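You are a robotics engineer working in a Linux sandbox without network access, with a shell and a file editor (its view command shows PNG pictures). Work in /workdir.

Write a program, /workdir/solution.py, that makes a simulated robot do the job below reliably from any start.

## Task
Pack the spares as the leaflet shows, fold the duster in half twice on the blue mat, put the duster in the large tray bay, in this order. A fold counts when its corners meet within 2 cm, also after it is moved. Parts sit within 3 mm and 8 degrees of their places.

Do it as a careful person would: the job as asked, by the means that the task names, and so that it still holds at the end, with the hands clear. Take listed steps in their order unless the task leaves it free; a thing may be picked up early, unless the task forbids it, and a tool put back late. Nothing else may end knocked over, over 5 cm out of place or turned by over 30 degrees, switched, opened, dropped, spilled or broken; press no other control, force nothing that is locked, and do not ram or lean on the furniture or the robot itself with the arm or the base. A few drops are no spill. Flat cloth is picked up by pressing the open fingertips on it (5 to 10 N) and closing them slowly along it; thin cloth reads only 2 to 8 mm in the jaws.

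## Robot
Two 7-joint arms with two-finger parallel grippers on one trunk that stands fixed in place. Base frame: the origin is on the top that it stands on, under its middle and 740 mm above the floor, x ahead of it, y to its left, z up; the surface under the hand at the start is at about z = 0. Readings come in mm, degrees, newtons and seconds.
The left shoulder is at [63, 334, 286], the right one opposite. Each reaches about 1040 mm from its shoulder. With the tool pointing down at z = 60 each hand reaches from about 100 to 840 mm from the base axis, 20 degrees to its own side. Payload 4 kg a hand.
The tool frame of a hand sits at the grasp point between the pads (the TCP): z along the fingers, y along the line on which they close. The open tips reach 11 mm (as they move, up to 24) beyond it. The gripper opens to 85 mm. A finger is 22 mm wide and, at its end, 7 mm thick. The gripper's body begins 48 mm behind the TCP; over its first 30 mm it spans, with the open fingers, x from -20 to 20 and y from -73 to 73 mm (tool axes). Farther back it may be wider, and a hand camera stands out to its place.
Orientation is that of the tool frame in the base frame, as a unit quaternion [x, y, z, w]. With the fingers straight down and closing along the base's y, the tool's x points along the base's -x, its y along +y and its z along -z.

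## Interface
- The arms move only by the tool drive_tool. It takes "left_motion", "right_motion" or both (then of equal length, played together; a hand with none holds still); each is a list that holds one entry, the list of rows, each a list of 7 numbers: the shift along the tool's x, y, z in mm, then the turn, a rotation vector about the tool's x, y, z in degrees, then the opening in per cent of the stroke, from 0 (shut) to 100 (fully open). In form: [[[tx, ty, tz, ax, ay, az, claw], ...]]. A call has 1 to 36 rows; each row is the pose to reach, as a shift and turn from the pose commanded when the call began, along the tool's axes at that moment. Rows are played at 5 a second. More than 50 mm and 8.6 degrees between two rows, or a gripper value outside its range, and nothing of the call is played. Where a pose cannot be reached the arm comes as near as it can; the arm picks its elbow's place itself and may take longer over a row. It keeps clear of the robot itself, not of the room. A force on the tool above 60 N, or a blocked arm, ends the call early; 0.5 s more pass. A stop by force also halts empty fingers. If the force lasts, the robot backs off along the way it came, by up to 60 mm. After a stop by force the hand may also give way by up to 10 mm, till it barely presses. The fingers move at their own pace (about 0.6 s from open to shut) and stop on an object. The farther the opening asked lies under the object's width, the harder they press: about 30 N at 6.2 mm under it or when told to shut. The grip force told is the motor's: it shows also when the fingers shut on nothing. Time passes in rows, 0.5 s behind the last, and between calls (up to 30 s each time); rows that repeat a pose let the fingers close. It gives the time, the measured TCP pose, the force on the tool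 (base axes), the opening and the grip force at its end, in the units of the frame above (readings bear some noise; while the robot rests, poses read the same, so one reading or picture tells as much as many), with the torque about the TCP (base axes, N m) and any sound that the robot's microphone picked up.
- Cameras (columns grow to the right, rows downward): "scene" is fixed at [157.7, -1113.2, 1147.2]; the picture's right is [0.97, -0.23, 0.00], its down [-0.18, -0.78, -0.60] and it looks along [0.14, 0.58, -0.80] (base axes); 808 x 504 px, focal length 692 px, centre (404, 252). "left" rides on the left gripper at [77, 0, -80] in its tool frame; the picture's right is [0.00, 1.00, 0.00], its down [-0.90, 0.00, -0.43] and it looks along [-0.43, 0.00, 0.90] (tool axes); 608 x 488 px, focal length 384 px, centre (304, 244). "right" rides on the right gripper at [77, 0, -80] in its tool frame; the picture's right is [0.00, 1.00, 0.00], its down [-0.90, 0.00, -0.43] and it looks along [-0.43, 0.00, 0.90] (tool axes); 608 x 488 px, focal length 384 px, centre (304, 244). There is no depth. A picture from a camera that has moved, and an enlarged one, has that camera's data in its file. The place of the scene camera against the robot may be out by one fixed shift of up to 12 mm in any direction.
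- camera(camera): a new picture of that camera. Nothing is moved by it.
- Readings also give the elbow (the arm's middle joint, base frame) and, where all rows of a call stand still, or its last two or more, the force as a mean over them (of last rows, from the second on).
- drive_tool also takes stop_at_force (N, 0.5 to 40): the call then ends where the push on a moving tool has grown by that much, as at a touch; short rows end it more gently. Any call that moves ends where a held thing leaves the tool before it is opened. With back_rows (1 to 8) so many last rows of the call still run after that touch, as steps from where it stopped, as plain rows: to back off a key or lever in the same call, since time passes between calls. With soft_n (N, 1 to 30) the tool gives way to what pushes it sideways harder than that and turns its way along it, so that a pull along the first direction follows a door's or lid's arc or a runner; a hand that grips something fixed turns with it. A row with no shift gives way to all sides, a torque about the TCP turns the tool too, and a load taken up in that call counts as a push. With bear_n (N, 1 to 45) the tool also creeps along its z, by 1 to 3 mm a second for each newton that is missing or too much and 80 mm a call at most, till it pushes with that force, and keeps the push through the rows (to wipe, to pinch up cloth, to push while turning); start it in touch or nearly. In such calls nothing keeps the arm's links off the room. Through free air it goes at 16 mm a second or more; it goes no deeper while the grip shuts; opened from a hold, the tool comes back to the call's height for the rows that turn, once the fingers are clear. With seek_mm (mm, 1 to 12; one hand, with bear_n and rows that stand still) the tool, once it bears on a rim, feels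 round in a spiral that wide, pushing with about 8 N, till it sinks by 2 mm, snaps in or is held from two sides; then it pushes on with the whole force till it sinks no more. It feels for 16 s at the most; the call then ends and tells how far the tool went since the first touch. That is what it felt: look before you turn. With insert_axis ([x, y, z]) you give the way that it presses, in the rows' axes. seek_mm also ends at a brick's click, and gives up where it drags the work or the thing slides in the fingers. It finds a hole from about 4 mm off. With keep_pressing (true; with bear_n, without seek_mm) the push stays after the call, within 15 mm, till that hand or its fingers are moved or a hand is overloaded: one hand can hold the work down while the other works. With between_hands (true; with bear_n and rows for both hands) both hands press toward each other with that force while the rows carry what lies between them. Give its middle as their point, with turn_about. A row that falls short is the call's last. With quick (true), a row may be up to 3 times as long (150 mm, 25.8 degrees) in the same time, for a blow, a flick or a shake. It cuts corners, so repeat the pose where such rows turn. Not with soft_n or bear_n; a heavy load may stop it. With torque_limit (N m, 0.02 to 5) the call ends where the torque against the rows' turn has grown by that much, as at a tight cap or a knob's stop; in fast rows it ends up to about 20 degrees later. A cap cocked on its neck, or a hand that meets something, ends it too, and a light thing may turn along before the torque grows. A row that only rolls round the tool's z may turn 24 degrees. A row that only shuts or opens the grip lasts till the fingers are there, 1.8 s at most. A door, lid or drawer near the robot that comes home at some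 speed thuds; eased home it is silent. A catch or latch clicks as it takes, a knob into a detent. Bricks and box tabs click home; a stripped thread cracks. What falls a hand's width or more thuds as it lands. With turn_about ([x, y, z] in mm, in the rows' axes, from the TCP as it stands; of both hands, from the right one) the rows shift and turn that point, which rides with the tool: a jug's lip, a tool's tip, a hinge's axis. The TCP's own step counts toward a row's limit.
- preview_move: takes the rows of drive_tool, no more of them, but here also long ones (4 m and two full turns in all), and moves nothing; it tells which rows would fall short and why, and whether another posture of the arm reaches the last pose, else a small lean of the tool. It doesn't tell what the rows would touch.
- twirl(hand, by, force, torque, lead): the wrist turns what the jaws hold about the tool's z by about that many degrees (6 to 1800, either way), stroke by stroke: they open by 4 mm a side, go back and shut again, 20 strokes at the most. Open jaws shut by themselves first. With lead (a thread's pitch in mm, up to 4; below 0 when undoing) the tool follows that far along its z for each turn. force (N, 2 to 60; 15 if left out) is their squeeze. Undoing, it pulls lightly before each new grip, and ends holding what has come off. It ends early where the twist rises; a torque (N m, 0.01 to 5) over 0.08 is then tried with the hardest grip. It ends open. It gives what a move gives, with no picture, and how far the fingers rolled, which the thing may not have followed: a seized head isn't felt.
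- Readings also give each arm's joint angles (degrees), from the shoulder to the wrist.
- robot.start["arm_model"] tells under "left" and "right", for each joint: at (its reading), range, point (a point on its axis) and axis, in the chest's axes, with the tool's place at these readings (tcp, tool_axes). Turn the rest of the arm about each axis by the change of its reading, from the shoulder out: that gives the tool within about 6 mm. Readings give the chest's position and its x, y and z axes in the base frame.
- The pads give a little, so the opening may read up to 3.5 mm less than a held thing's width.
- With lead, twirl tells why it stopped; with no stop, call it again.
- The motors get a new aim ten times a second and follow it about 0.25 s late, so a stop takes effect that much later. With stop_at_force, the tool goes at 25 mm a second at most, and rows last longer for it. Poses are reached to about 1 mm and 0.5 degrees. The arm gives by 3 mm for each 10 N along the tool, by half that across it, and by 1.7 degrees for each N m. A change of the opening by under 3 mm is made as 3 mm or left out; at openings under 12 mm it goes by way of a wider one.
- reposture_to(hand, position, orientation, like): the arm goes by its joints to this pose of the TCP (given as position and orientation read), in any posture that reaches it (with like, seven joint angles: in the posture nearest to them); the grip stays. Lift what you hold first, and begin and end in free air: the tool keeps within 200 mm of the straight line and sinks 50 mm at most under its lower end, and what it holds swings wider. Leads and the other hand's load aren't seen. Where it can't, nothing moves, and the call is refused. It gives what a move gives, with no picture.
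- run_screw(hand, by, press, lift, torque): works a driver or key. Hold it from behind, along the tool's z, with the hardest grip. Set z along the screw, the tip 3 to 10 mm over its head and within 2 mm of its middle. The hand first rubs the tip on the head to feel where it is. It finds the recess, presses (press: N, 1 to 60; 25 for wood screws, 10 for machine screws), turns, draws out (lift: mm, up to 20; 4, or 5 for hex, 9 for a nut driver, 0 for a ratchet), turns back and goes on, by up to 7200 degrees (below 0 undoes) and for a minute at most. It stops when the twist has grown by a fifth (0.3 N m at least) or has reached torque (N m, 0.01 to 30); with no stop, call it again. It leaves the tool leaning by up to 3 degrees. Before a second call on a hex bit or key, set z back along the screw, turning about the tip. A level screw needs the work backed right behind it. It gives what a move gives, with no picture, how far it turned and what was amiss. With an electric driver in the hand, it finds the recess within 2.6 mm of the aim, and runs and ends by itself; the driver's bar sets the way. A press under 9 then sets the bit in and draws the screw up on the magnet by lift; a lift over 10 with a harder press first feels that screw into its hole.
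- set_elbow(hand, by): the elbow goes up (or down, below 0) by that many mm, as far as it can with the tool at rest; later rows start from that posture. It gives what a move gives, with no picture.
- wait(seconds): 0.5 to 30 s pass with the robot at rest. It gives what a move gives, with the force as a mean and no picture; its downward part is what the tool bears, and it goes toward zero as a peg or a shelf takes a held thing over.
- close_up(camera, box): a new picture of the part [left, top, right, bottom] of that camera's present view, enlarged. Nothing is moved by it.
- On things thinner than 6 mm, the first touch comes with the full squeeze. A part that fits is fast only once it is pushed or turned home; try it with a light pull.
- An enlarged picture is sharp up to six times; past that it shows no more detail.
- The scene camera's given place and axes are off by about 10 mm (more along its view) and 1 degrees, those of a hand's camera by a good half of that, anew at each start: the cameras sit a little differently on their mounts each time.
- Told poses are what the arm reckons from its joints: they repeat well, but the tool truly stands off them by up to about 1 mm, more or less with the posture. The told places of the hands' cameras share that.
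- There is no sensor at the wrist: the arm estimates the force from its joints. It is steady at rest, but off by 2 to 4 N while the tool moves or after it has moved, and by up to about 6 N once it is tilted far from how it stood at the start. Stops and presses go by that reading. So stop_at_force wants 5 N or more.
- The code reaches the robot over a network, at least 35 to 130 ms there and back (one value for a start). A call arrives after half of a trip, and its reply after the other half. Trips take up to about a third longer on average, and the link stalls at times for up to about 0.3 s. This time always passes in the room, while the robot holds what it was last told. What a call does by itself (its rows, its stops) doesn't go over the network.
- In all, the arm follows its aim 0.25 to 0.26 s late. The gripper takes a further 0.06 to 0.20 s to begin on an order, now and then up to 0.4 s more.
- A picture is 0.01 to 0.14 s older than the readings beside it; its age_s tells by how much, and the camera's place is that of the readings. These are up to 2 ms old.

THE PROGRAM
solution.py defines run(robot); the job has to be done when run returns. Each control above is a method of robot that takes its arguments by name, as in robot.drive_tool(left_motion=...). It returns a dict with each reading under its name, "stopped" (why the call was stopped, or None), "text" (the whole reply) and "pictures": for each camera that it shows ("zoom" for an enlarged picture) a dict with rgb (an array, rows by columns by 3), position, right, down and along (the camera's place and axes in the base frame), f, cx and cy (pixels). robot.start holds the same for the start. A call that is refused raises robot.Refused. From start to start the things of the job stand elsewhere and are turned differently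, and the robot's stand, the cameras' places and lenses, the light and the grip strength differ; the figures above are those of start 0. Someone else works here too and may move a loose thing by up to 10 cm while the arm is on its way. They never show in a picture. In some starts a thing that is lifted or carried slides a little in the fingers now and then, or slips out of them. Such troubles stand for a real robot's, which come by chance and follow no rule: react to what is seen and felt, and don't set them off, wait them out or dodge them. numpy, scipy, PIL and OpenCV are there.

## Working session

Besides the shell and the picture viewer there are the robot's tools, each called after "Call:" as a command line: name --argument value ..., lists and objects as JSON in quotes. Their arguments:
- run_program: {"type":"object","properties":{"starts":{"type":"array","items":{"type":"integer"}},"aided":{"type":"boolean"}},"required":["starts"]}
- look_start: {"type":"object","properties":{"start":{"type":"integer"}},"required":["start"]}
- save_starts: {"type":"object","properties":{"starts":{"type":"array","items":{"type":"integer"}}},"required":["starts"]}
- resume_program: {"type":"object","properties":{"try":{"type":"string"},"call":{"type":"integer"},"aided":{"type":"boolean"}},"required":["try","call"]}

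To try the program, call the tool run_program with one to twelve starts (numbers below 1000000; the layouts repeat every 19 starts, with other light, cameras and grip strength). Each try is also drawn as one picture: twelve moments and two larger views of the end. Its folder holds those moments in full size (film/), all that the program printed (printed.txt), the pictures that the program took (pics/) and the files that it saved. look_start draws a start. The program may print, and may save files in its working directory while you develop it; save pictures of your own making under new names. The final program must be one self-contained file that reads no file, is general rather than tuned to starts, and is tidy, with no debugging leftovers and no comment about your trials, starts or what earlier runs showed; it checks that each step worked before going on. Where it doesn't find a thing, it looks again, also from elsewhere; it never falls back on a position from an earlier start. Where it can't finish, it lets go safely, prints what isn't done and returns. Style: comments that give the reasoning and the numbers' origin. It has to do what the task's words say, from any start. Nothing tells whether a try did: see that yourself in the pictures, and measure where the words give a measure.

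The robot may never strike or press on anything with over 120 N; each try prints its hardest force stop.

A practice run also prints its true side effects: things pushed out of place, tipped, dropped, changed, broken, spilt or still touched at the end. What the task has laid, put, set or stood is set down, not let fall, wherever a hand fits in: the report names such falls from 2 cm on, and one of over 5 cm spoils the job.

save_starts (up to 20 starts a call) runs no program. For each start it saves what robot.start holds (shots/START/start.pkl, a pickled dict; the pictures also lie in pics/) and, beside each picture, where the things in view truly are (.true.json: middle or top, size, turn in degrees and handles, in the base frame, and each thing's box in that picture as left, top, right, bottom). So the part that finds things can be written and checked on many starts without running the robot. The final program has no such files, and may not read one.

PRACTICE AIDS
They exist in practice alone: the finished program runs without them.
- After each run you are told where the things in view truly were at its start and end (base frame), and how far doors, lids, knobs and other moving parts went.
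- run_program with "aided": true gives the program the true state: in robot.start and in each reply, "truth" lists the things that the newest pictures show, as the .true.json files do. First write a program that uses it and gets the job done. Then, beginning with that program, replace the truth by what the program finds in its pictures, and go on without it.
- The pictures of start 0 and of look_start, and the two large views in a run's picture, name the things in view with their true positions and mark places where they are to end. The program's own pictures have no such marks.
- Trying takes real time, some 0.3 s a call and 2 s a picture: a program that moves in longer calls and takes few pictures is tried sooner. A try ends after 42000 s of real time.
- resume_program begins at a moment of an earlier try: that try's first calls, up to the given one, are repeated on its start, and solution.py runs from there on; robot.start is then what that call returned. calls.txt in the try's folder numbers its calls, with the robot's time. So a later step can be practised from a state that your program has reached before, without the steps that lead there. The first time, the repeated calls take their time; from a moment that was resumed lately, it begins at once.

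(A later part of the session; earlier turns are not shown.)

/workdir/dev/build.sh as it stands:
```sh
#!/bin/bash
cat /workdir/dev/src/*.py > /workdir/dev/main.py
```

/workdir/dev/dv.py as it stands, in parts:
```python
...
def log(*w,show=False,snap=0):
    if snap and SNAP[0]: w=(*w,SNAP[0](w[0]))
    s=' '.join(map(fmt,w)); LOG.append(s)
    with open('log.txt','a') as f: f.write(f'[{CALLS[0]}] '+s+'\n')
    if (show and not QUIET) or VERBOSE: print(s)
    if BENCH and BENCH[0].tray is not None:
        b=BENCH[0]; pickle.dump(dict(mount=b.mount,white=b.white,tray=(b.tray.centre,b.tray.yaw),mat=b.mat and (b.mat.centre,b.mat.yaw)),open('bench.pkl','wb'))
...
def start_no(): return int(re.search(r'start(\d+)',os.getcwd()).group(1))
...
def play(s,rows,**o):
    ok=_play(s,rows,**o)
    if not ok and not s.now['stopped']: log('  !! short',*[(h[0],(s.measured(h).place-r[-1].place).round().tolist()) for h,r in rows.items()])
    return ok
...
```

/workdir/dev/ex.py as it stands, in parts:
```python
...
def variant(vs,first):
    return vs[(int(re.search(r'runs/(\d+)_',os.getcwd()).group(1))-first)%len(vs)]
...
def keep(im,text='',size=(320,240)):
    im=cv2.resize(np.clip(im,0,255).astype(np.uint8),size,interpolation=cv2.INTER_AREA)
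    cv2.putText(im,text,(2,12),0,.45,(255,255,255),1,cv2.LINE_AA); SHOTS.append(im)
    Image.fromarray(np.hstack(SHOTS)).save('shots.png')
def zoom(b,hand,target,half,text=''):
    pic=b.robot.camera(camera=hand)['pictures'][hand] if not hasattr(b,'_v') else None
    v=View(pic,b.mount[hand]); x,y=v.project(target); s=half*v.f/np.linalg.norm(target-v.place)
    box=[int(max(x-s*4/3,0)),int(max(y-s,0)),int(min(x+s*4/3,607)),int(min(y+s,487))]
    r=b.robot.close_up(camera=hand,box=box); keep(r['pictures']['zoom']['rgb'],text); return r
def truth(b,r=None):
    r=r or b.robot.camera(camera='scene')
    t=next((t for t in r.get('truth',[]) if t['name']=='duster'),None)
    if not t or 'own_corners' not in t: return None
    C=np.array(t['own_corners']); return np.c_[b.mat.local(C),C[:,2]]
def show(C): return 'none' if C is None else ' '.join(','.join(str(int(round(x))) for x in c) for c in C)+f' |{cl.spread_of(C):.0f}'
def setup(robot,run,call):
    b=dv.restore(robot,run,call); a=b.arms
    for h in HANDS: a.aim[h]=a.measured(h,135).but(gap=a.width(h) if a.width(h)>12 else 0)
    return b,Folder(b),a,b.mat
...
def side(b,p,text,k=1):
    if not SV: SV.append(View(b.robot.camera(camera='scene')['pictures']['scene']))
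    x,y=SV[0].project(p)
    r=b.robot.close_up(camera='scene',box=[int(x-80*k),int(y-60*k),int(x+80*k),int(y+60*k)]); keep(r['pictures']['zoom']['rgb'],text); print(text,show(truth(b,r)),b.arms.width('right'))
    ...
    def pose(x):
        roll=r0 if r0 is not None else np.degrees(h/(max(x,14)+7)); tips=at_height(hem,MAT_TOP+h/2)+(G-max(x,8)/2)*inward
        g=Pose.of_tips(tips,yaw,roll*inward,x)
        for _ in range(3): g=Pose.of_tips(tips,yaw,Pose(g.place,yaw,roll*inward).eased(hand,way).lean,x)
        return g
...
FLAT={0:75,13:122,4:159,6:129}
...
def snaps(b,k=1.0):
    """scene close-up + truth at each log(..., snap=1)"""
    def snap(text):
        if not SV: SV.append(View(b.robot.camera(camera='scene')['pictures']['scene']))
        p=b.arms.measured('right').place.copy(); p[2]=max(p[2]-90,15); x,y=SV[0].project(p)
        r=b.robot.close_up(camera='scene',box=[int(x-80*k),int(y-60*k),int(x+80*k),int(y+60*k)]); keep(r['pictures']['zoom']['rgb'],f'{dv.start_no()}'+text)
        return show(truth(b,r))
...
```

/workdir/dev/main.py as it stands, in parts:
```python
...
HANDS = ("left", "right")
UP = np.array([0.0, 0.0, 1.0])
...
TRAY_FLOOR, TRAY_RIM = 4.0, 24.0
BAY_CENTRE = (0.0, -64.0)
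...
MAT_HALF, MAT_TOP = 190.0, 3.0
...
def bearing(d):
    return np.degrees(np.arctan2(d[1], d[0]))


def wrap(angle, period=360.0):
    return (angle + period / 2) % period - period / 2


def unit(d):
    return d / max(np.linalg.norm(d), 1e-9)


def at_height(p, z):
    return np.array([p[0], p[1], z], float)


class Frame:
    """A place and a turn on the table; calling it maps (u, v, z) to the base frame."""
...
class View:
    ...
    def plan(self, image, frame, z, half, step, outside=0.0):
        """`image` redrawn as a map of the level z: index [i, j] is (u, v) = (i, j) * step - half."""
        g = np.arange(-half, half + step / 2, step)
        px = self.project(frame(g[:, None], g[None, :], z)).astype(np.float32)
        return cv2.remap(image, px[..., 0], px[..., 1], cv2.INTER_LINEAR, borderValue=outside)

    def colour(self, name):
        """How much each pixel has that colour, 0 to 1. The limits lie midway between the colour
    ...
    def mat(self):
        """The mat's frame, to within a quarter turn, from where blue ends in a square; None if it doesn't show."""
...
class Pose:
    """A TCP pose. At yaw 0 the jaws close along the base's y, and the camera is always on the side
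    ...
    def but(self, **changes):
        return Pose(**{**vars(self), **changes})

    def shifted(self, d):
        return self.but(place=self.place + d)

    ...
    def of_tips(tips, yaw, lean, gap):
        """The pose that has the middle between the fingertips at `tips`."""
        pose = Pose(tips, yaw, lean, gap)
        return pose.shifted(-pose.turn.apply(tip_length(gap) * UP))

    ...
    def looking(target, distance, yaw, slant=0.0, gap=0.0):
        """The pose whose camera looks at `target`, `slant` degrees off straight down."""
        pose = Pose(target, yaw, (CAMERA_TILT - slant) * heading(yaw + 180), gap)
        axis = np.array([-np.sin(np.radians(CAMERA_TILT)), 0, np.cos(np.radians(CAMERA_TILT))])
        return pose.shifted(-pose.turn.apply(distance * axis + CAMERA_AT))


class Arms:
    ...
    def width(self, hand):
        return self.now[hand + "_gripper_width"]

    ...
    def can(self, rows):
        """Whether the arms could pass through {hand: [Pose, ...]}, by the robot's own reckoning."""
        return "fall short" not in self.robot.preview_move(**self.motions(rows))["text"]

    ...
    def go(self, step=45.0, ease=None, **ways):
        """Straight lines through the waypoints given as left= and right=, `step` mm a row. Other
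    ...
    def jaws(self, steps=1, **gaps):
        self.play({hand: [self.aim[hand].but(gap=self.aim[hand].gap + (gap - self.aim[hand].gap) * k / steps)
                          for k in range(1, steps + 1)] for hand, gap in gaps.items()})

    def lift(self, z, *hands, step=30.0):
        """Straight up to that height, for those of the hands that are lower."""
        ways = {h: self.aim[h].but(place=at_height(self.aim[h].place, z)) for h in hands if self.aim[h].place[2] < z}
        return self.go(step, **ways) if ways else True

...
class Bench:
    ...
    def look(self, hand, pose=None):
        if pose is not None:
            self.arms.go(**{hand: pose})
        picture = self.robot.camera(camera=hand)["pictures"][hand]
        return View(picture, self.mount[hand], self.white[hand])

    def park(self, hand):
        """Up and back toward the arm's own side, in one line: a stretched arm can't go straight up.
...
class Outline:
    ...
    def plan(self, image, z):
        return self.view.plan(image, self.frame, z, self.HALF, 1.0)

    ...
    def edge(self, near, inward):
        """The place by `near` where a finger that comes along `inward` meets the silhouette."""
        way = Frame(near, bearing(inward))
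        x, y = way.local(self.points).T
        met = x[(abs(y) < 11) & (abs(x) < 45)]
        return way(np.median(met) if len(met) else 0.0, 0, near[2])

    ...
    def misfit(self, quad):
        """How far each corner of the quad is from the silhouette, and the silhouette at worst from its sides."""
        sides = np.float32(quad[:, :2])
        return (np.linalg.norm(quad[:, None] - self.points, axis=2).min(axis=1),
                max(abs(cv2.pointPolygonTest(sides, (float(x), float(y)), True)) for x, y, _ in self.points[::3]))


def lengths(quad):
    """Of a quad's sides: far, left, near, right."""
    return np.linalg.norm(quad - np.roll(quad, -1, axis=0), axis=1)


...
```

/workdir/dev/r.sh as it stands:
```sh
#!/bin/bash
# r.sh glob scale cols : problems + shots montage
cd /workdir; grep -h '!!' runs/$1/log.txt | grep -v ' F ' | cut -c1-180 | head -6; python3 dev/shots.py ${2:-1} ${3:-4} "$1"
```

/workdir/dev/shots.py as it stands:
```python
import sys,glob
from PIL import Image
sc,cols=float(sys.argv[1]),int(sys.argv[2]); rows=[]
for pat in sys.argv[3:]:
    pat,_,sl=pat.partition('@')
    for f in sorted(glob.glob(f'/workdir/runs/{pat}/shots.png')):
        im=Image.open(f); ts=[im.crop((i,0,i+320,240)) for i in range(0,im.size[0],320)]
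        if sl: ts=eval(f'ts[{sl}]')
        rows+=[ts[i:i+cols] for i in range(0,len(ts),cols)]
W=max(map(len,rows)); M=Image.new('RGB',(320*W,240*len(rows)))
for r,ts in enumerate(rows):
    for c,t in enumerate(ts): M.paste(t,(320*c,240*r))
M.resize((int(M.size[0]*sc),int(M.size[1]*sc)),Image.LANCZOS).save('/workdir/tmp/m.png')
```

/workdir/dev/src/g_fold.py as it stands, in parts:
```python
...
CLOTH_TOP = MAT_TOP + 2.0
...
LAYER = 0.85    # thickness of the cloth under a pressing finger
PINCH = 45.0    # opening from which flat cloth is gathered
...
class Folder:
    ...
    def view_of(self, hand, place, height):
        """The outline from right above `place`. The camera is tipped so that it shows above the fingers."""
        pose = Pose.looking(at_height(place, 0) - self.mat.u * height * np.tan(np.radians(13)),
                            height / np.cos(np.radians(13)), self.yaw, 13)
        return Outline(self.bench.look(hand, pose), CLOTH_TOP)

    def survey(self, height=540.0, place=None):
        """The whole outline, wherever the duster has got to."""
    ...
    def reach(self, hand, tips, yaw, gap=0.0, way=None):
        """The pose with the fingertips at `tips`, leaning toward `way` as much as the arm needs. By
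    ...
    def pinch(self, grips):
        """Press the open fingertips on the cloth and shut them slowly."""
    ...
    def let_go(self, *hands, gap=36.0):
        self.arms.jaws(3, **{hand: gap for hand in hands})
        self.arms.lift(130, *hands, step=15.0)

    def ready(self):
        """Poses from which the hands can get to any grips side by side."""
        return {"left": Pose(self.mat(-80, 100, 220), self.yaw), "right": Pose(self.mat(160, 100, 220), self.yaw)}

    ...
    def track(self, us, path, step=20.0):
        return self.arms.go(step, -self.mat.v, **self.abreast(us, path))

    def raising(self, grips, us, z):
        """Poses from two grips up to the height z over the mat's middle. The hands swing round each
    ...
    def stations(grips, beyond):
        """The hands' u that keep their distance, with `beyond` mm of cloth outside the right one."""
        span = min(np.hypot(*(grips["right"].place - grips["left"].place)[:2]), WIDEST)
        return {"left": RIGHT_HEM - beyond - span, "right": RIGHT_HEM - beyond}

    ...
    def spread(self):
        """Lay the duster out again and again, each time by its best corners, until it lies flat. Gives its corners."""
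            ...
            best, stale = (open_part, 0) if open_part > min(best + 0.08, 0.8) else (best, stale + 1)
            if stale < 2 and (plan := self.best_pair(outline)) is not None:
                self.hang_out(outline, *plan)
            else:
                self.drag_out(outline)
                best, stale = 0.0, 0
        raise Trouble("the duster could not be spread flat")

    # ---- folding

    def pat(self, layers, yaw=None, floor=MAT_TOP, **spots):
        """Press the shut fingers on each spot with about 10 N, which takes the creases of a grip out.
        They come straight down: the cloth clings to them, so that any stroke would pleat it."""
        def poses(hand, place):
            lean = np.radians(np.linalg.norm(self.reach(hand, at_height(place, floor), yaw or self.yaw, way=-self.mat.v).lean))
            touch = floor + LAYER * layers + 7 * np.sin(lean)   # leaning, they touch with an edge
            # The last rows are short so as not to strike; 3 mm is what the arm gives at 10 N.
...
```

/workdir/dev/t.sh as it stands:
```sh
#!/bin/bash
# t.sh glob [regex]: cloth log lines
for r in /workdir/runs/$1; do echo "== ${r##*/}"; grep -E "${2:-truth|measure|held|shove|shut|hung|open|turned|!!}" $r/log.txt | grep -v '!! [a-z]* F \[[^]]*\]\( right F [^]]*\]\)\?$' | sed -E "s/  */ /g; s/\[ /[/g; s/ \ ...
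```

View /workdir/tmp/m.png

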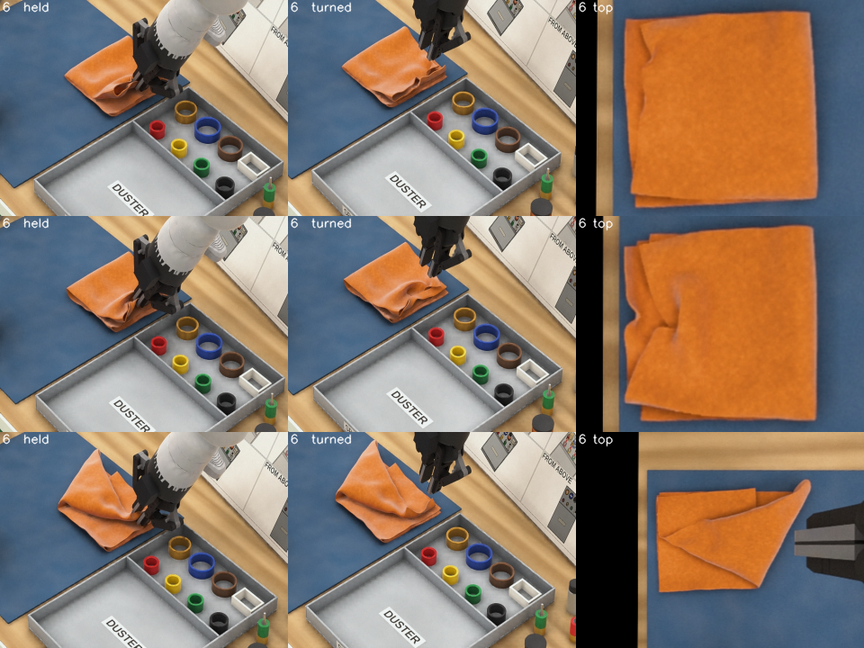

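```bash
cd /workdir
python3 - <<'E'
s=open('dev/src/g_fold.py').read()
i=s.index('    # ---- folding')
s=s[:i]+'''    # ---- smoothing

    def pressing(self, hand, place, yaw, layers, *heights, floor=MAT_TOP):
        """Poses of the shut fingers at these heights over where they would press that many layers flat."""
        lean = np.linalg.norm(self.reach(hand, at_height(place, floor), yaw, way=-self.mat.v).lean)
        touch = floor + LAYER * layers + 7 * np.sin(np.radians(lean))   # leaning, they touch with an edge
        return [self.reach(hand, at_height(place, touch + z), yaw, way=-self.mat.v) for z in heights]

    def pat(self, hand, yaw, spots, layers, floor=MAT_TOP):
        """Press the shut fingers on each spot with about 10 N, which takes the creases of a grip out. They
        come straight down: the cloth clings to them, so that any stroke would pleat it. False if out of reach."""
        # The last rows are short so as not to strike; 3 mm is what the arm gives at 10 N.
        rows = [pose for spot in spots for pose in self.pressing(hand, spot, yaw, layers, 22, 8, 2, -3, -3, 22, floor=floor)]
        over = rows[0].shifted(50 * UP)
        if not self.arms.can({hand: [over] + rows[3::6]}):
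            return False
        self.arms.go(**{hand: over})
        self.arms.go(30.0, -self.mat.v, **{hand: rows})
        self.arms.lift(110, hand)
        return True

    def dress(self, quad, layers, *corners):
        """Pat these corners of the quad flat, from the inside out."""
        for k in corners:
            along, across = (unit(quad[j] - quad[k]) for j in (k ^ 1, 3 - k))
            spots = [quad[k] + u * along + v * across for v in (33, 19, 5) for u in (29, 9)]
            for hand, other, yaw in (("left", "right", self.yaw), ("left", "right", self.yaw + 180), ("right", "left", self.yaw)):
                self.bench.park(other)
                if self.pat(hand, yaw % 330, spots, layers):
                    break
                log("  no pat", k, hand, yaw)

    def square_up(self, quad):
        """Hanging by opposite corners leaves creases that draw the square askew, and it would fold as much
        askew. Press on both ends of the short diagonal and draw them apart."""
        arms = self.arms
        diagonals = [{"left": quad[2], "right": quad[0]}, {"left": quad[1], "right": quad[3]}]
        ends, other = sorted(diagonals, key=lambda d: np.linalg.norm(d["left"] - d["right"]))
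        lack = np.linalg.norm(other["left"] - other["right"]) - np.linalg.norm(ends["left"] - ends["right"])
        log(" askew", lack)
        if lack > 8:
            rows = {}
            for hand, end in ends.items():
                out = unit(end - quad.mean(axis=0))
                rows[hand] = (self.pressing(hand, end - 20 * out, self.yaw, 1, 60, 8, 2, -2, -2)
                              + self.pressing(hand, end - (20 - P["pull"] * lack) * out, self.yaw, 1, -2, -2, 60))
            arms.go(**self.ready())
            if arms.can(rows):
                arms.go(**{hand: poses[0] for hand, poses in rows.items()})
                arms.go(8.0, -self.mat.v, **rows)
                arms.lift(110, *HANDS)
        return lack > 8

    # ---- folding

    def fold_once(self, quad):
        """Lift it by its midline, so that both halves hang equally long, and lay them toward the near side."""
        left, right = (quad[1] + quad[2]) / 2, (quad[0] + quad[3]) / 2
        along = unit(right - left)
        yaw = 135 + wrap(bearing(along) + 45)
        grips = {"left": self.reach("left", left + 35 * along, yaw, PINCH), "right": self.reach("right", right - 35 * along, yaw, PINCH)}
        self.arms.go(**self.ready())
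        if self.pinch(grips):
            us = self.stations(self.arms.aim, 28)
            self.arms.go(15.0, **self.raising(self.arms.aim, us, 166))
            self.track(us, [(205, 166)])
            self.track(us, [(190, 136), (153, 101), (115, 61), (75, 26), (35, 12)], 12.0)
            log("  held", self.arms.width("left"), self.arms.width("right"))
        self.let_go(*HANDS, gap=34.0)

    def shove(self, hem, inward, yaw, layers, depth):
        """Take all layers at a hem with the right hand and raise them a little; False, with the hand clear, if
        one stayed behind. A pinch would gather only the top layer. Here one finger stands on the cloth, `depth`
        from the hem, and the other on the mat, and that one shoves the hems up to the first. The hand rolls as
        it shuts, so that both stay down on their two levels."""
        arms, step = self.arms, P["step"] * layers
        poses = [Pose.of_tips(at_height(hem, MAT_TOP + step / 2) + (depth - max(gap, 8) / 2) * inward, 135 + wrap(yaw - 135),
                              np.degrees(step / (max(gap, 14) + 7)) * inward, gap) for gap in closing(depth + 8)]
        self.bench.park("left")
        if not arms.can({"right": [poses[0].shifted(60 * UP), poses[0], poses[-1]]}):
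            log("  no shove")
            return False
        arms.go(right=poses[0].shifted(60 * UP))
        arms.go(15.0, right=poses[0].shifted(12 * UP))
        arms.touch("right", 21)
        sunk = (arms.aim["right"].place - poses[0].place)[2] * UP
        arms.play({"right": [pose.shifted(sunk) for pose in poses]}, bear_n=12)
        shut = arms.aim["right"].but(gap=0.0)
        log("  shoved", depth, sunk[2], arms.width("right"))
        arms.go(8.0, right=[shut.shifted(3 * inward + 15 * UP), shut.shifted(15 * inward + 24 * UP)])
        view, bare = self.bench.look("right"), Frame(hem + 9 * inward, bearing(inward))
        behind = view.plan(view.colour("orange"), bare, CLOTH_TOP, 4, 1.0).mean()
        log("  raised", arms.width("right"), behind, snap=view)
        # Jaws that stay wider than the doubled layers are propped open by a kink and grip only that.
        if behind < 0.3 and 1.0 < arms.width("right") < 2 * LAYER * layers + 2:
            return True
        arms.go(8.0, right=[shut.shifted(3 * inward + 15 * UP), shut.shifted(2 * UP)])
        arms.play({"right": [shut.shifted(2 * UP - (gap - 4) / 2 * inward).but(gap=gap) for gap in np.linspace(14, depth, 4)]})
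        arms.lift(70, "right", step=15.0)
        self.pat("right", shut.yaw, [hem + d * inward for d in (depth - 10, depth / 2, 7)], layers)
        return False

    def fold_twice(self, outline, quad, attempt):
        """Turn the left end over onto the right one like a page. False if it wasn't got hold of."""
        arms = self.arms
        # Nearer to the open hems than to the fold, as those are what must meet. Each attempt grips a little differently.
        share, depth = P["grips2"][attempt % 4]
        start, end = (share * far + (1 - share) * near for far, near in ((quad[1], quad[2]), (quad[0], quad[3])))
        along = unit(end - start)
        start = outline.edge(start, along)
        if not self.shove(start, along, bearing(along) + 270, 2, depth):
            return False
        yaw, hinge = arms.aim["right"].yaw, at_height((start + end) / 2, 0)
        radius = (end - start) @ along / 2 - depth + 4
        # Low, so that the fold rolls along: from a high arch the inner layer would fall ahead of the hand.
        # The fingers lean over with the page, so that the hem flops outward when they open.
        arms.go(12.0, right=[Pose.of_tips(hinge - (radius + P["long"] * t) * np.cos(np.pi * t) * along
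                                          + (8 + P["z"] * t + P["arc"] * np.sin(np.pi * t)) * UP, yaw, -P["lean"] * t * along, 0.0)
                             for t in np.linspace(0, 1, 9)[2:]])
        log("  held", arms.width("right"), snap=1)
        arms.jaws(2, right=P["open"])
        out = arms.aim["right"].but(lean=-P["lean2"] * along)
        arms.go(6.0, right=[out.shifted(P["out"] * along + P["up"] * UP), out.shifted((P["out"] + 5) * along + 60 * UP)])
        log("  turned", snap=1)
        across = unit(quad[0] - quad[3])
        self.pat("right", yaw, [quad[0] - u * along - v * across for u in (20, 4) for v in (87, 67, 47, 27, 7)], 4)
        return True

    def put_away(self, outline, quad, attempt):
        """Take it by the hem that has all four corners at its end, so that they can't part, and lay it in the bay."""
        arms, tray = self.arms, self.bench.tray
        along = unit(quad[0] - quad[1])
        inward = np.cross(along, UP)
        aside, depth = P["grips4"][attempt % 4]
        if not self.shove(outline.edge(quad[0] - aside * along, inward), inward, bearing(along) + 180, 4, depth):
            return False
        held = arms.aim["right"].but(lean=0 * UP)
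        arms.go(15.0, right=[held.shifted(d * inward + z * UP) for d, z in ((15, 66), (25, 140))])
        log("  hung", arms.width("right"), snap=1)
        v = BAY_CENTRE[1] + (outline.middle - held.place) @ along   # the grip is off the middle
        arms.go(20.0, right=[Pose(tray(u, w, 200), tray.yaw + yaw) for u, w, yaw in ((-70, 10, 135), (-70, v, 90))])
        arms.go(12.0, -tray.u, right=[Pose(tray(u, v, z), tray.yaw + 90) for u, z in ((-70, 150), (-55, 120), (-15, 75), (77 - depth, 38))])
        log("  held", arms.width("right"), snap=1)
        arms.play({"right": [arms.aim["right"].shifted(tray.u * (gap - 4) / 2).but(gap=gap) for gap in np.linspace(14, depth - 6, 4)]})
        arms.lift(130, "right", step=15.0)
        log("  open", snap=1)
        self.pat("right", tray.yaw + 90, [tray(u, v + w) for u in (35, 50, 65) for w in (0, 5 - aside / 2, 7 - aside)], 4, TRAY_FLOOR)
        return True

    def measure(self, hand, place, height):
        self.bench.park("left" if hand == "right" else "right")
        outline = self.view_of(hand, place, height)
        quad = outline.quad(self.mat.yaw)
        log(" measure", lengths(quad), *outline.misfit(quad), outline.whole, show=True)
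        return outline, quad

    def fold_and_stow(self):
        quad = self.spread()
        for _ in range(2):
            if self.square_up(quad):
                quad = self.measure("left", quad.mean(axis=0), 540)[1]
        self.dress(quad, 1, 0, 3, 2, 1)
        self.fold_once(self.measure("left", quad.mean(axis=0), 540)[1])
        self.dress(self.measure("left", self.mat(45, 85), 460)[1], 2, 0, 1)
        self.finish()

    def finish(self):
        any(self.fold_twice(*self.measure("left", self.mat(45, 85), 460), k) for k in range(4))
        any(self.put_away(*self.measure("left", self.mat(100, 85), 330), k) for k in range(4))
        self.measure("right", self.bench.tray(*BAY_CENTRE), 300)


def closing(wide):
    """Openings for a slow pinch. Under 12 mm each step would go by way of a wider one, so the last stretch is one step."""
    return [wide, wide, wide, *np.arange(wide - 4, 12.5, -4), 0, 0, 0]


ROUNDS = 7
P = dict(long=2, arc=30, z=10, lean=35, lean2=20, open=16.0, out=22, up=6, step=1.05, pull=0.4,
         grips2=((0.6, 32), (0.5, 38), (0.68, 44), (0.55, 29)), grips4=((48, 38), (62, 46), (40, 52), (55, 32)))
'''
open('dev/src/g_fold.py','w').write(s)
s=open('dev/dv.py').read()
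s=s.replace("SNAP[0](w[0])","SNAP[0](w[0],snap)")
open('dev/dv.py','w').write(s)
s=open('dev/ex.py').read()
s=s.replace("    def snap(text):\n","    def snap(text,v):\n        if v!=1: keep(v.rgb[130:430,104:504],f'{dv.start_no()}'+text); return ''\n")
open('dev/ex.py','w').write(s)
E
bash dev/build.sh; sed -i 's/truth|measure|held|shove|shut/truth|measure|held|askew|no pat|raised|shove|shut/' dev/t.sh
cat > solution.py <<'E'
import sys; sys.path.insert(0,'/workdir/dev')
from ex import *
def run(robot):
    s=dv.start_no(); b,F,a,mat=setup(robot,f'047_start{s}',FLAT[s]); dv.QUIET=True; snaps(b)
    F.spread=lambda: F.survey().quad(mat.yaw)
    F.fold_and_stow()
E
```

```text
(no output)
```

Call:
resume_program --try "047_start4" --call 159 --aided true

```text
start 4: the program ran to its end; ended at 652 s after 115 calls; force stops 0; side effects: none; picture: runs/080_start4/film.png
truly, at the start (base frame, mm): spares tray middle [354.0, -403.0, 12.0], turned -45.0 degrees; red wire nozzle middle [575.0, -557.0, 23.0], turned -39.0 degrees; yellow wire nozzle middle [421.0, -592.0, 23.0], turned -28.0 degrees; green wire nozzle middle [384.0, -618.0, 23.0], turned -31.0 degrees; spare sensor middle [600.0, -439.0, 23.0], turned -41.0 degrees; oil dropper middle [596.0, -509.0, 37.0], turned -61.0 degrees; grease pot middle [436.0, -653.0, 16.0], turned -18.0 degrees; test wire spool middle [504.0, -490.0, 17.0], turned -46.0 degrees; fuse pack middle [447.0, -523.0, 16.0], turned -40.0 degrees; duster middle [148.0, -157.0, 23.0], its own corners [[51.0, -182.0, 16.0], [137.0, -205.0, 5.0], [158.0, -205.0, 18.0], [185.0, -83.0, 4.0]], 24% lying open; blue mat top [124.0, -166.0, 3.0], turned -45.0 degrees; large tray bay top [309.0, -448.0, 4.0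], turned -45.0 degrees; leaflet middle [580.0, -166.0, 133.0], turned -54.0 degrees
truly, at the end (base frame, mm): spares tray middle [354.0, -403.0, 12.0], turned -45.0 degrees; red wire nozzle middle [575.0, -557.0, 23.0], turned -39.0 degrees; yellow wire nozzle middle [421.0, -592.0, 23.0], turned -28.0 degrees; green wire nozzle middle [384.0, -618.0, 23.0], turned -31.0 degrees; spare sensor middle [600.0, -439.0, 23.0], turned -41.0 degrees; oil dropper middle [596.0, -509.0, 37.0], turned -61.0 degrees; grease pot middle [436.0, -653.0, 16.0], turned -18.0 degrees; test wire spool middle [504.0, -490.0, 17.0], turned -46.0 degrees; fuse pack middle [447.0, -523.0, 16.0], turned -40.0 degrees; duster middle [303.0, -451.0, 12.0], its own corners [[290.0, -531.0, 5.0], [316.0, -515.0, 5.0], [297.0, -549.0, 5.0], [315.0, -534.0, 20.0]], 25% lying open; blue mat top [124.0, -166.0, 3.0], turned -45.0 degrees; large tray bay top [309.0, -448.0, 4.0], turned -45.0 degrees; leaflet middle [580.0, -166.0, 133.0], turned -54.0 degrees
```

Call:
resume_program --try "047_start6" --call 129 --aided true

```text
start 6: the program ran to its end; ended at 581 s after 129 calls; force stops 0; side effects: none; picture: runs/081_start6/film.png
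truly, at the start (base frame, mm): spares tray middle [389.0, -438.0, 12.0], turned -45.0 degrees; red wire nozzle middle [615.0, -474.0, 23.0], turned -31.0 degrees; yellow wire nozzle middle [413.0, -666.0, 23.0], turned -77.0 degrees; green wire nozzle middle [561.0, -465.0, 23.0], turned -75.0 degrees; spare sensor middle [615.0, -416.0, 23.0], turned -34.0 degrees; oil dropper middle [577.0, -654.0, 37.0], turned -20.0 degrees; grease pot middle [475.0, -701.0, 16.0], turned -46.0 degrees; test wire spool middle [552.0, -525.0, 17.0], turned -35.0 degrees; fuse pack middle [452.0, -638.0, 16.0], turned -69.0 degrees; duster middle [184.0, -192.0, 23.0], its own corners [[86.0, -217.0, 16.0], [173.0, -241.0, 5.0], [193.0, -240.0, 18.0], [220.0, -118.0, 4.0]], 24% lying open; blue mat top [159.0, -201.0, 3.0], turned -45.0 degrees; large tray bay top [344.0, -483.0, 4.0], turned -45.0 degrees; leaflet middle [606.0, -135.0, 133.0], turned -55.0 degrees
truly, at the end (base frame, mm): spares tray middle [389.0, -438.0, 12.0], turned -45.0 degrees; red wire nozzle middle [615.0, -474.0, 23.0], turned -31.0 degrees; yellow wire nozzle middle [413.0, -666.0, 23.0], turned -77.0 degrees; green wire nozzle middle [561.0, -465.0, 23.0], turned -75.0 degrees; spare sensor middle [615.0, -416.0, 23.0], turned -34.0 degrees; oil dropper middle [577.0, -654.0, 37.0], turned -20.0 degrees; grease pot middle [475.0, -701.0, 16.0], turned -46.0 degrees; test wire spool middle [552.0, -525.0, 17.0], turned -35.0 degrees; fuse pack middle [452.0, -638.0, 16.0], turned -69.0 degrees; duster middle [339.0, -473.0, 16.0], its own corners [[322.0, -575.0, 13.0], [366.0, -565.0, 9.0], [420.0, -488.0, 5.0], [332.0, -561.0, 5.0]], 26% lying open; blue mat top [159.0, -201.0, 3.0], turned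 -45.0 degrees; large tray bay top [344.0, -483.0, 4.0], turned -45.0 degrees; leaflet middle [606.0, -135.0, 133.0], turned -55.0 degrees
```

```bash
cd /workdir && bash dev/t.sh '08[01]*'; python3 dev/shots.py 0.62 6 '08[01]*@2:'
```

```text
== 080_start4
[162] truth 178,-56,5 163,214,12 -101,204,15 -78,-46,18 |381 0.93
[162] askew 25.09
[170] truth 182,-49,5 173,220,3 -99,212,13 -86,-54,15 |383 0.97
[170] measure [272 273 265 275] [3.9 5.1 1.4 3] 4.85 True
[170] askew 8.26
[178] truth 182,-49,5 173,222,1 -99,212,13 -87,-54,15 |383 0.97
[178] measure [275 273 264 275] [3.3 4.8 1.4 3] 4.67 True
[200] truth 180,-50,4 172,222,1 -99,223,10 -89,-47,16 |390 0.98
[200] measure [273 270 266 272] [2.5 1.9 0.3 2] 3.96 True
[211] held 1.9 2.3
[216] truth 173,150,4 159,156,13 -115,153,15 -103,158,4 |289 0.49
[216] measure [290 138 267 133] [8.7 7.6 0.5 0] 6.53 True
[228] truth 173,150,4 160,156,9 -114,156,11 -105,157,4 |288 0.5
[228] measure [290 137 267 135] [9.9 5.2 0.5 0] 7.53 True
[234] shoved 32 0.37 8.7
[236] raised 2.7 0 
[239] held 2.3 173,149,4 156,159,8 168,137,39 141,140,36 |46
[242] turned 173,149,4 155,160,7 183,147,4 156,147,29 |37
[251] truth 173,149,4 155,160,5 183,152,4 156,152,23 |33 0.27
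[251] measure [151 141 144 135] [7.6 2.1 8. 7] 6.02 True
[257] shoved 38 0.2 3.4
[259] raised 3.4 0.12 
[261] hung 3.4 185,157,8 149,90,166 180,84,188 158,86,194 |201
[264] held 3 373,-139,5 367,-112,15 368,-144,38 364,-119,43 |44
[267] open 373,-140,5 385,-112,5 390,-146,17 387,-120,31 |37
[274] truth 373,-140,5 380,-110,5 390,-148,5 393,-124,20 |39 0.25
[274] measure [147 139 134 135] [3.3 6.1 4.7 3] 4.34 True
== 081_start6
[132] truth -107,200,3 -99,-68,4 148,-73,7 152,195,6 |373 0.92
[132] askew 13.25
[140] truth -108,196,4 -90,-68,4 148,-73,7 154,197,6 |371 0.94
[140] measure [270 279 264 263] [4.4 10 11 5] 10 True
[140] askew 3.99
[151] no pat 2 left 135.07
[152] no pat 2 left 315.07
[166] truth -111,197,3 -89,-66,4 159,-72,7 152,196,5 |381 0.95
[166] measure [269 277 267 269] [4.4 9.5 11 3] 9.15 True
[177] held 2.4 2.4
[182] truth -109,142,4 -93,149,4 169,152,4 159,158,13 |278 0.49
[182] measure [282 135 277 135] [7.2 13 6.9 3] 9.62 True
[194] truth -111,142,4 -97,151,5 171,152,4 157,158,12 |282 0.5
[194] measure [284 136 276 134] [7.4 12 6.2 1] 9.25 True
[200] shoved 32 0.77 7.1
[202] raised 4.1 0 
[205] held 4.1 147,146,30 151,152,22 171,152,4 156,160,13 |36
[208] turned 165,146,20 152,155,15 171,152,4 156,161,7 |22
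[217] truth 177,144,18 154,158,13 171,152,4 156,161,8 |29 0.26
[217] measure [138 144 137 135] [8.8 3.9 4. 1] 8.77 True
[223] shoved 38 0.7 4.8
[225] raised 4.8 0.33 
[235] truth 178,149,22 152,165,11 171,153,4 149,155,5 |34 0.26
[235] measure [137 147 138 136] [6.1 5.3 3.3 2] 9.52 True
[241] shoved 46 0.85 8.2
[243] raised 6.8 0 
[245] hung 6.8 170,76,183 143,102,176 90,195,44 148,101,176 |200
[248] held 6.5 372,-135,38 375,-108,23 388,-19,5 374,-114,18 |122
[251] open 382,-143,20 397,-106,10 388,-18,5 379,-121,5 |126
[258] truth 380,-149,13 405,-111,9 388,-18,5 378,-132,5 |131 0.26
[258] measure [145 134 138 165] [15 4.2 3. 30] 24 True
```

View /workdir/tmp/m.png

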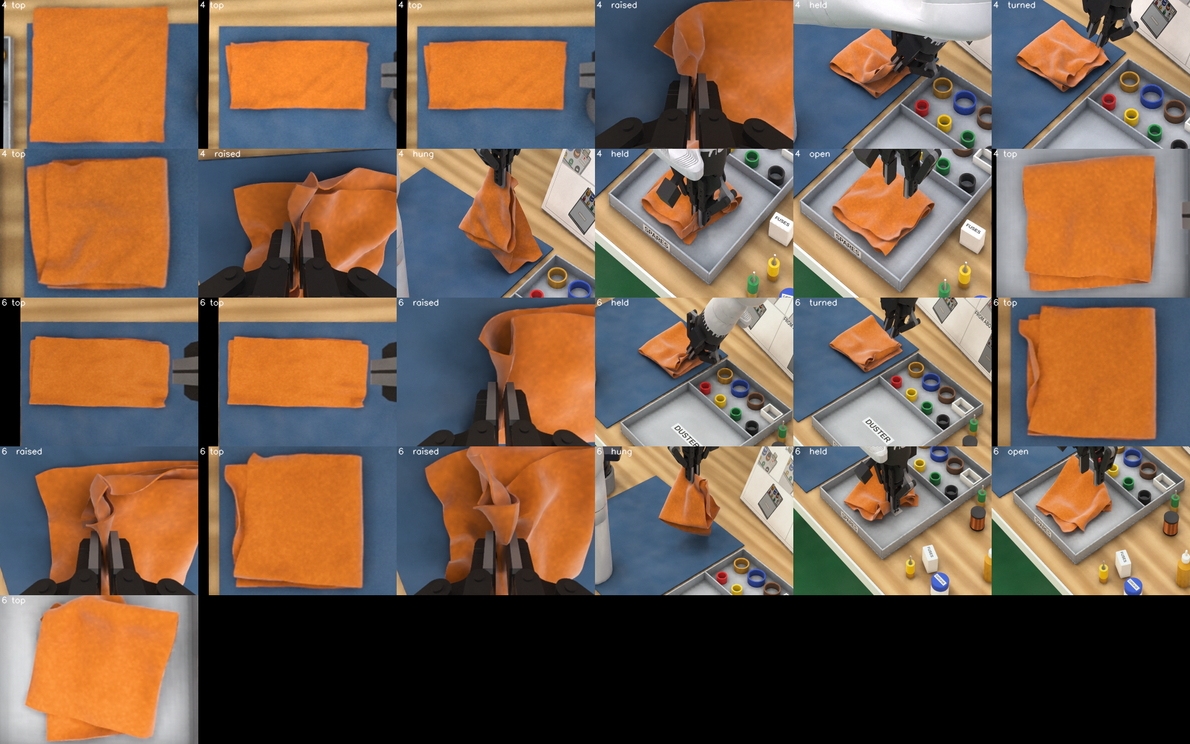

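```bash
cd /workdir
cat > solution.py <<'E'
import sys; sys.path.insert(0,'/workdir/dev')
from ex import *
def run(robot):
    call=variant([228,251],82)
    b,F,a,mat=setup(robot,'080_start4',call); dv.QUIET=True
    o,q=F.measure('left',*((mat(45,85),460) if call==228 else (mat(100,85),330)))
    def shot(p,yaw,slant,t):
        b.arms.go(left=Pose.looking(at_height(p,6),230,yaw,slant)); zoom(b,'left',at_height(p,8),34,t)
    if call==228:
        for k,s in ((0,1),(1,-1)):
            p=q[k]-15*mat.v-15*s*mat.u
            shot(p,135,10,'top'); shot(p,225,40,'from far')
    else:
        p=q[0]-15*mat.v-15*mat.u
        shot(p,135,10,'top'); shot(p,225,35,'far'); shot(p,135,45,'right'); shot(p,180,55,'diag')
    print(show(truth(b)))
E
```

```text
(no output)
```

Call:
resume_program --try "080_start4" --call 228 --aided true

```text
start 4: the program ran to its end; ended at 567 s after 15 calls; force stops 0; side effects: none; picture: runs/082_start4/film.png
truly, at the start (base frame, mm): spares tray middle [354.0, -403.0, 12.0], turned -45.0 degrees; red wire nozzle middle [575.0, -557.0, 23.0], turned -39.0 degrees; yellow wire nozzle middle [421.0, -592.0, 23.0], turned -28.0 degrees; green wire nozzle middle [384.0, -618.0, 23.0], turned -31.0 degrees; spare sensor middle [600.0, -439.0, 23.0], turned -41.0 degrees; oil dropper middle [596.0, -509.0, 37.0], turned -61.0 degrees; grease pot middle [436.0, -653.0, 16.0], turned -18.0 degrees; test wire spool middle [504.0, -490.0, 17.0], turned -46.0 degrees; fuse pack middle [447.0, -523.0, 16.0], turned -40.0 degrees; duster middle [148.0, -157.0, 23.0], its own corners [[51.0, -182.0, 16.0], [137.0, -205.0, 5.0], [158.0, -205.0, 18.0], [185.0, -83.0, 4.0]], 24% lying open; blue mat top [124.0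, -166.0, 3.0], turned -45.0 degrees; large tray bay top [309.0, -448.0, 4.0], turned -45.0 degrees; leaflet middle [580.0, -166.0, 133.0], turned -54.0 degrees
truly, at the end (base frame, mm): spares tray middle [354.0, -403.0, 12.0], turned -45.0 degrees; red wire nozzle middle [575.0, -557.0, 23.0], turned -39.0 degrees; yellow wire nozzle middle [421.0, -592.0, 23.0], turned -28.0 degrees; green wire nozzle middle [384.0, -618.0, 23.0], turned -31.0 degrees; spare sensor middle [600.0, -439.0, 23.0], turned -41.0 degrees; oil dropper middle [596.0, -509.0, 37.0], turned -61.0 degrees; grease pot middle [436.0, -653.0, 16.0], turned -18.0 degrees; test wire spool middle [504.0, -490.0, 17.0], turned -46.0 degrees; fuse pack middle [447.0, -523.0, 16.0], turned -40.0 degrees; duster middle [211.0, -122.0, 7.0], its own corners [[354.0, -185.0, 4.0], [349.0, -171.0, 9.0], [155.0, 23.0, 11.0], [162.0, 17.0, 4.0]], 50% lying open; blue mat top [124.0, -166.0, 3.0], turned -45.0 degrees; large tray bay top [309.0, -448.0, 4.0], turned -45.0 degrees; leaflet middle [580.0, -166.0, 133.0], turned -54.0 degrees
173,150,4 160,156,9 -114,156,11 -105,157,4 |288
```

Call:
resume_program --try "080_start4" --call 251 --aided true

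```text
start 4: the program ran to its end; ended at 619 s after 15 calls; force stops 0; side effects: none; picture: runs/083_start4/film.png
truly, at the start (base frame, mm): spares tray middle [354.0, -403.0, 12.0], turned -45.0 degrees; red wire nozzle middle [575.0, -557.0, 23.0], turned -39.0 degrees; yellow wire nozzle middle [421.0, -592.0, 23.0], turned -28.0 degrees; green wire nozzle middle [384.0, -618.0, 23.0], turned -31.0 degrees; spare sensor middle [600.0, -439.0, 23.0], turned -41.0 degrees; oil dropper middle [596.0, -509.0, 37.0], turned -61.0 degrees; grease pot middle [436.0, -653.0, 16.0], turned -18.0 degrees; test wire spool middle [504.0, -490.0, 17.0], turned -46.0 degrees; fuse pack middle [447.0, -523.0, 16.0], turned -40.0 degrees; duster middle [148.0, -157.0, 23.0], its own corners [[51.0, -182.0, 16.0], [137.0, -205.0, 5.0], [158.0, -205.0, 18.0], [185.0, -83.0, 4.0]], 24% lying open; blue mat top [124.0, -166.0, 3.0], turned -45.0 degrees; large tray bay top [309.0, -448.0, 4.0], turned -45.0 degrees; leaflet middle [580.0, -166.0, 133.0], turned -54.0 degrees
truly, at the end (base frame, mm): spares tray middle [354.0, -403.0, 12.0], turned -45.0 degrees; red wire nozzle middle [575.0, -557.0, 23.0], turned -39.0 degrees; yellow wire nozzle middle [421.0, -592.0, 23.0], turned -28.0 degrees; green wire nozzle middle [384.0, -618.0, 23.0], turned -31.0 degrees; spare sensor middle [600.0, -439.0, 23.0], turned -41.0 degrees; oil dropper middle [596.0, -509.0, 37.0], turned -61.0 degrees; grease pot middle [436.0, -653.0, 16.0], turned -18.0 degrees; test wire spool middle [504.0, -490.0, 17.0], turned -46.0 degrees; fuse pack middle [447.0, -523.0, 16.0], turned -40.0 degrees; duster middle [263.0, -174.0, 9.0], its own corners [[353.0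, -185.0, 4.0], [348.0, -165.0, 5.0], [362.0, -190.0, 4.0], [343.0, -171.0, 23.0]], 27% lying open; blue mat top [124.0, -166.0, 3.0], turned -45.0 degrees; large tray bay top [309.0, -448.0, 4.0], turned -45.0 degrees; leaflet middle [580.0, -166.0, 133.0], turned -54.0 degrees
173,149,4 155,160,5 183,152,4 156,152,23 |33
```

```bash
cd /workdir && bash dev/r.sh '08[23]*' 1 4
```

```text
[260]   !! left hand out of reach, approached as far as the arm can: row 16 (row 16: joint 4 at its end (1 is at the shoulder); short by 5.0 mm and 6.0 degrees)
[260]   !! short ('l', [-3.0, 15.0, 2.0])
[263]   !! left hand out of reach, approached as far as the arm can: row 5 (row 5: joint 4 at its end (1 is at the shoulder); short by 6.0 mm and 4.0 degrees)
[263]   !! short ('l', [-19.0, -15.0, 7.0])
```

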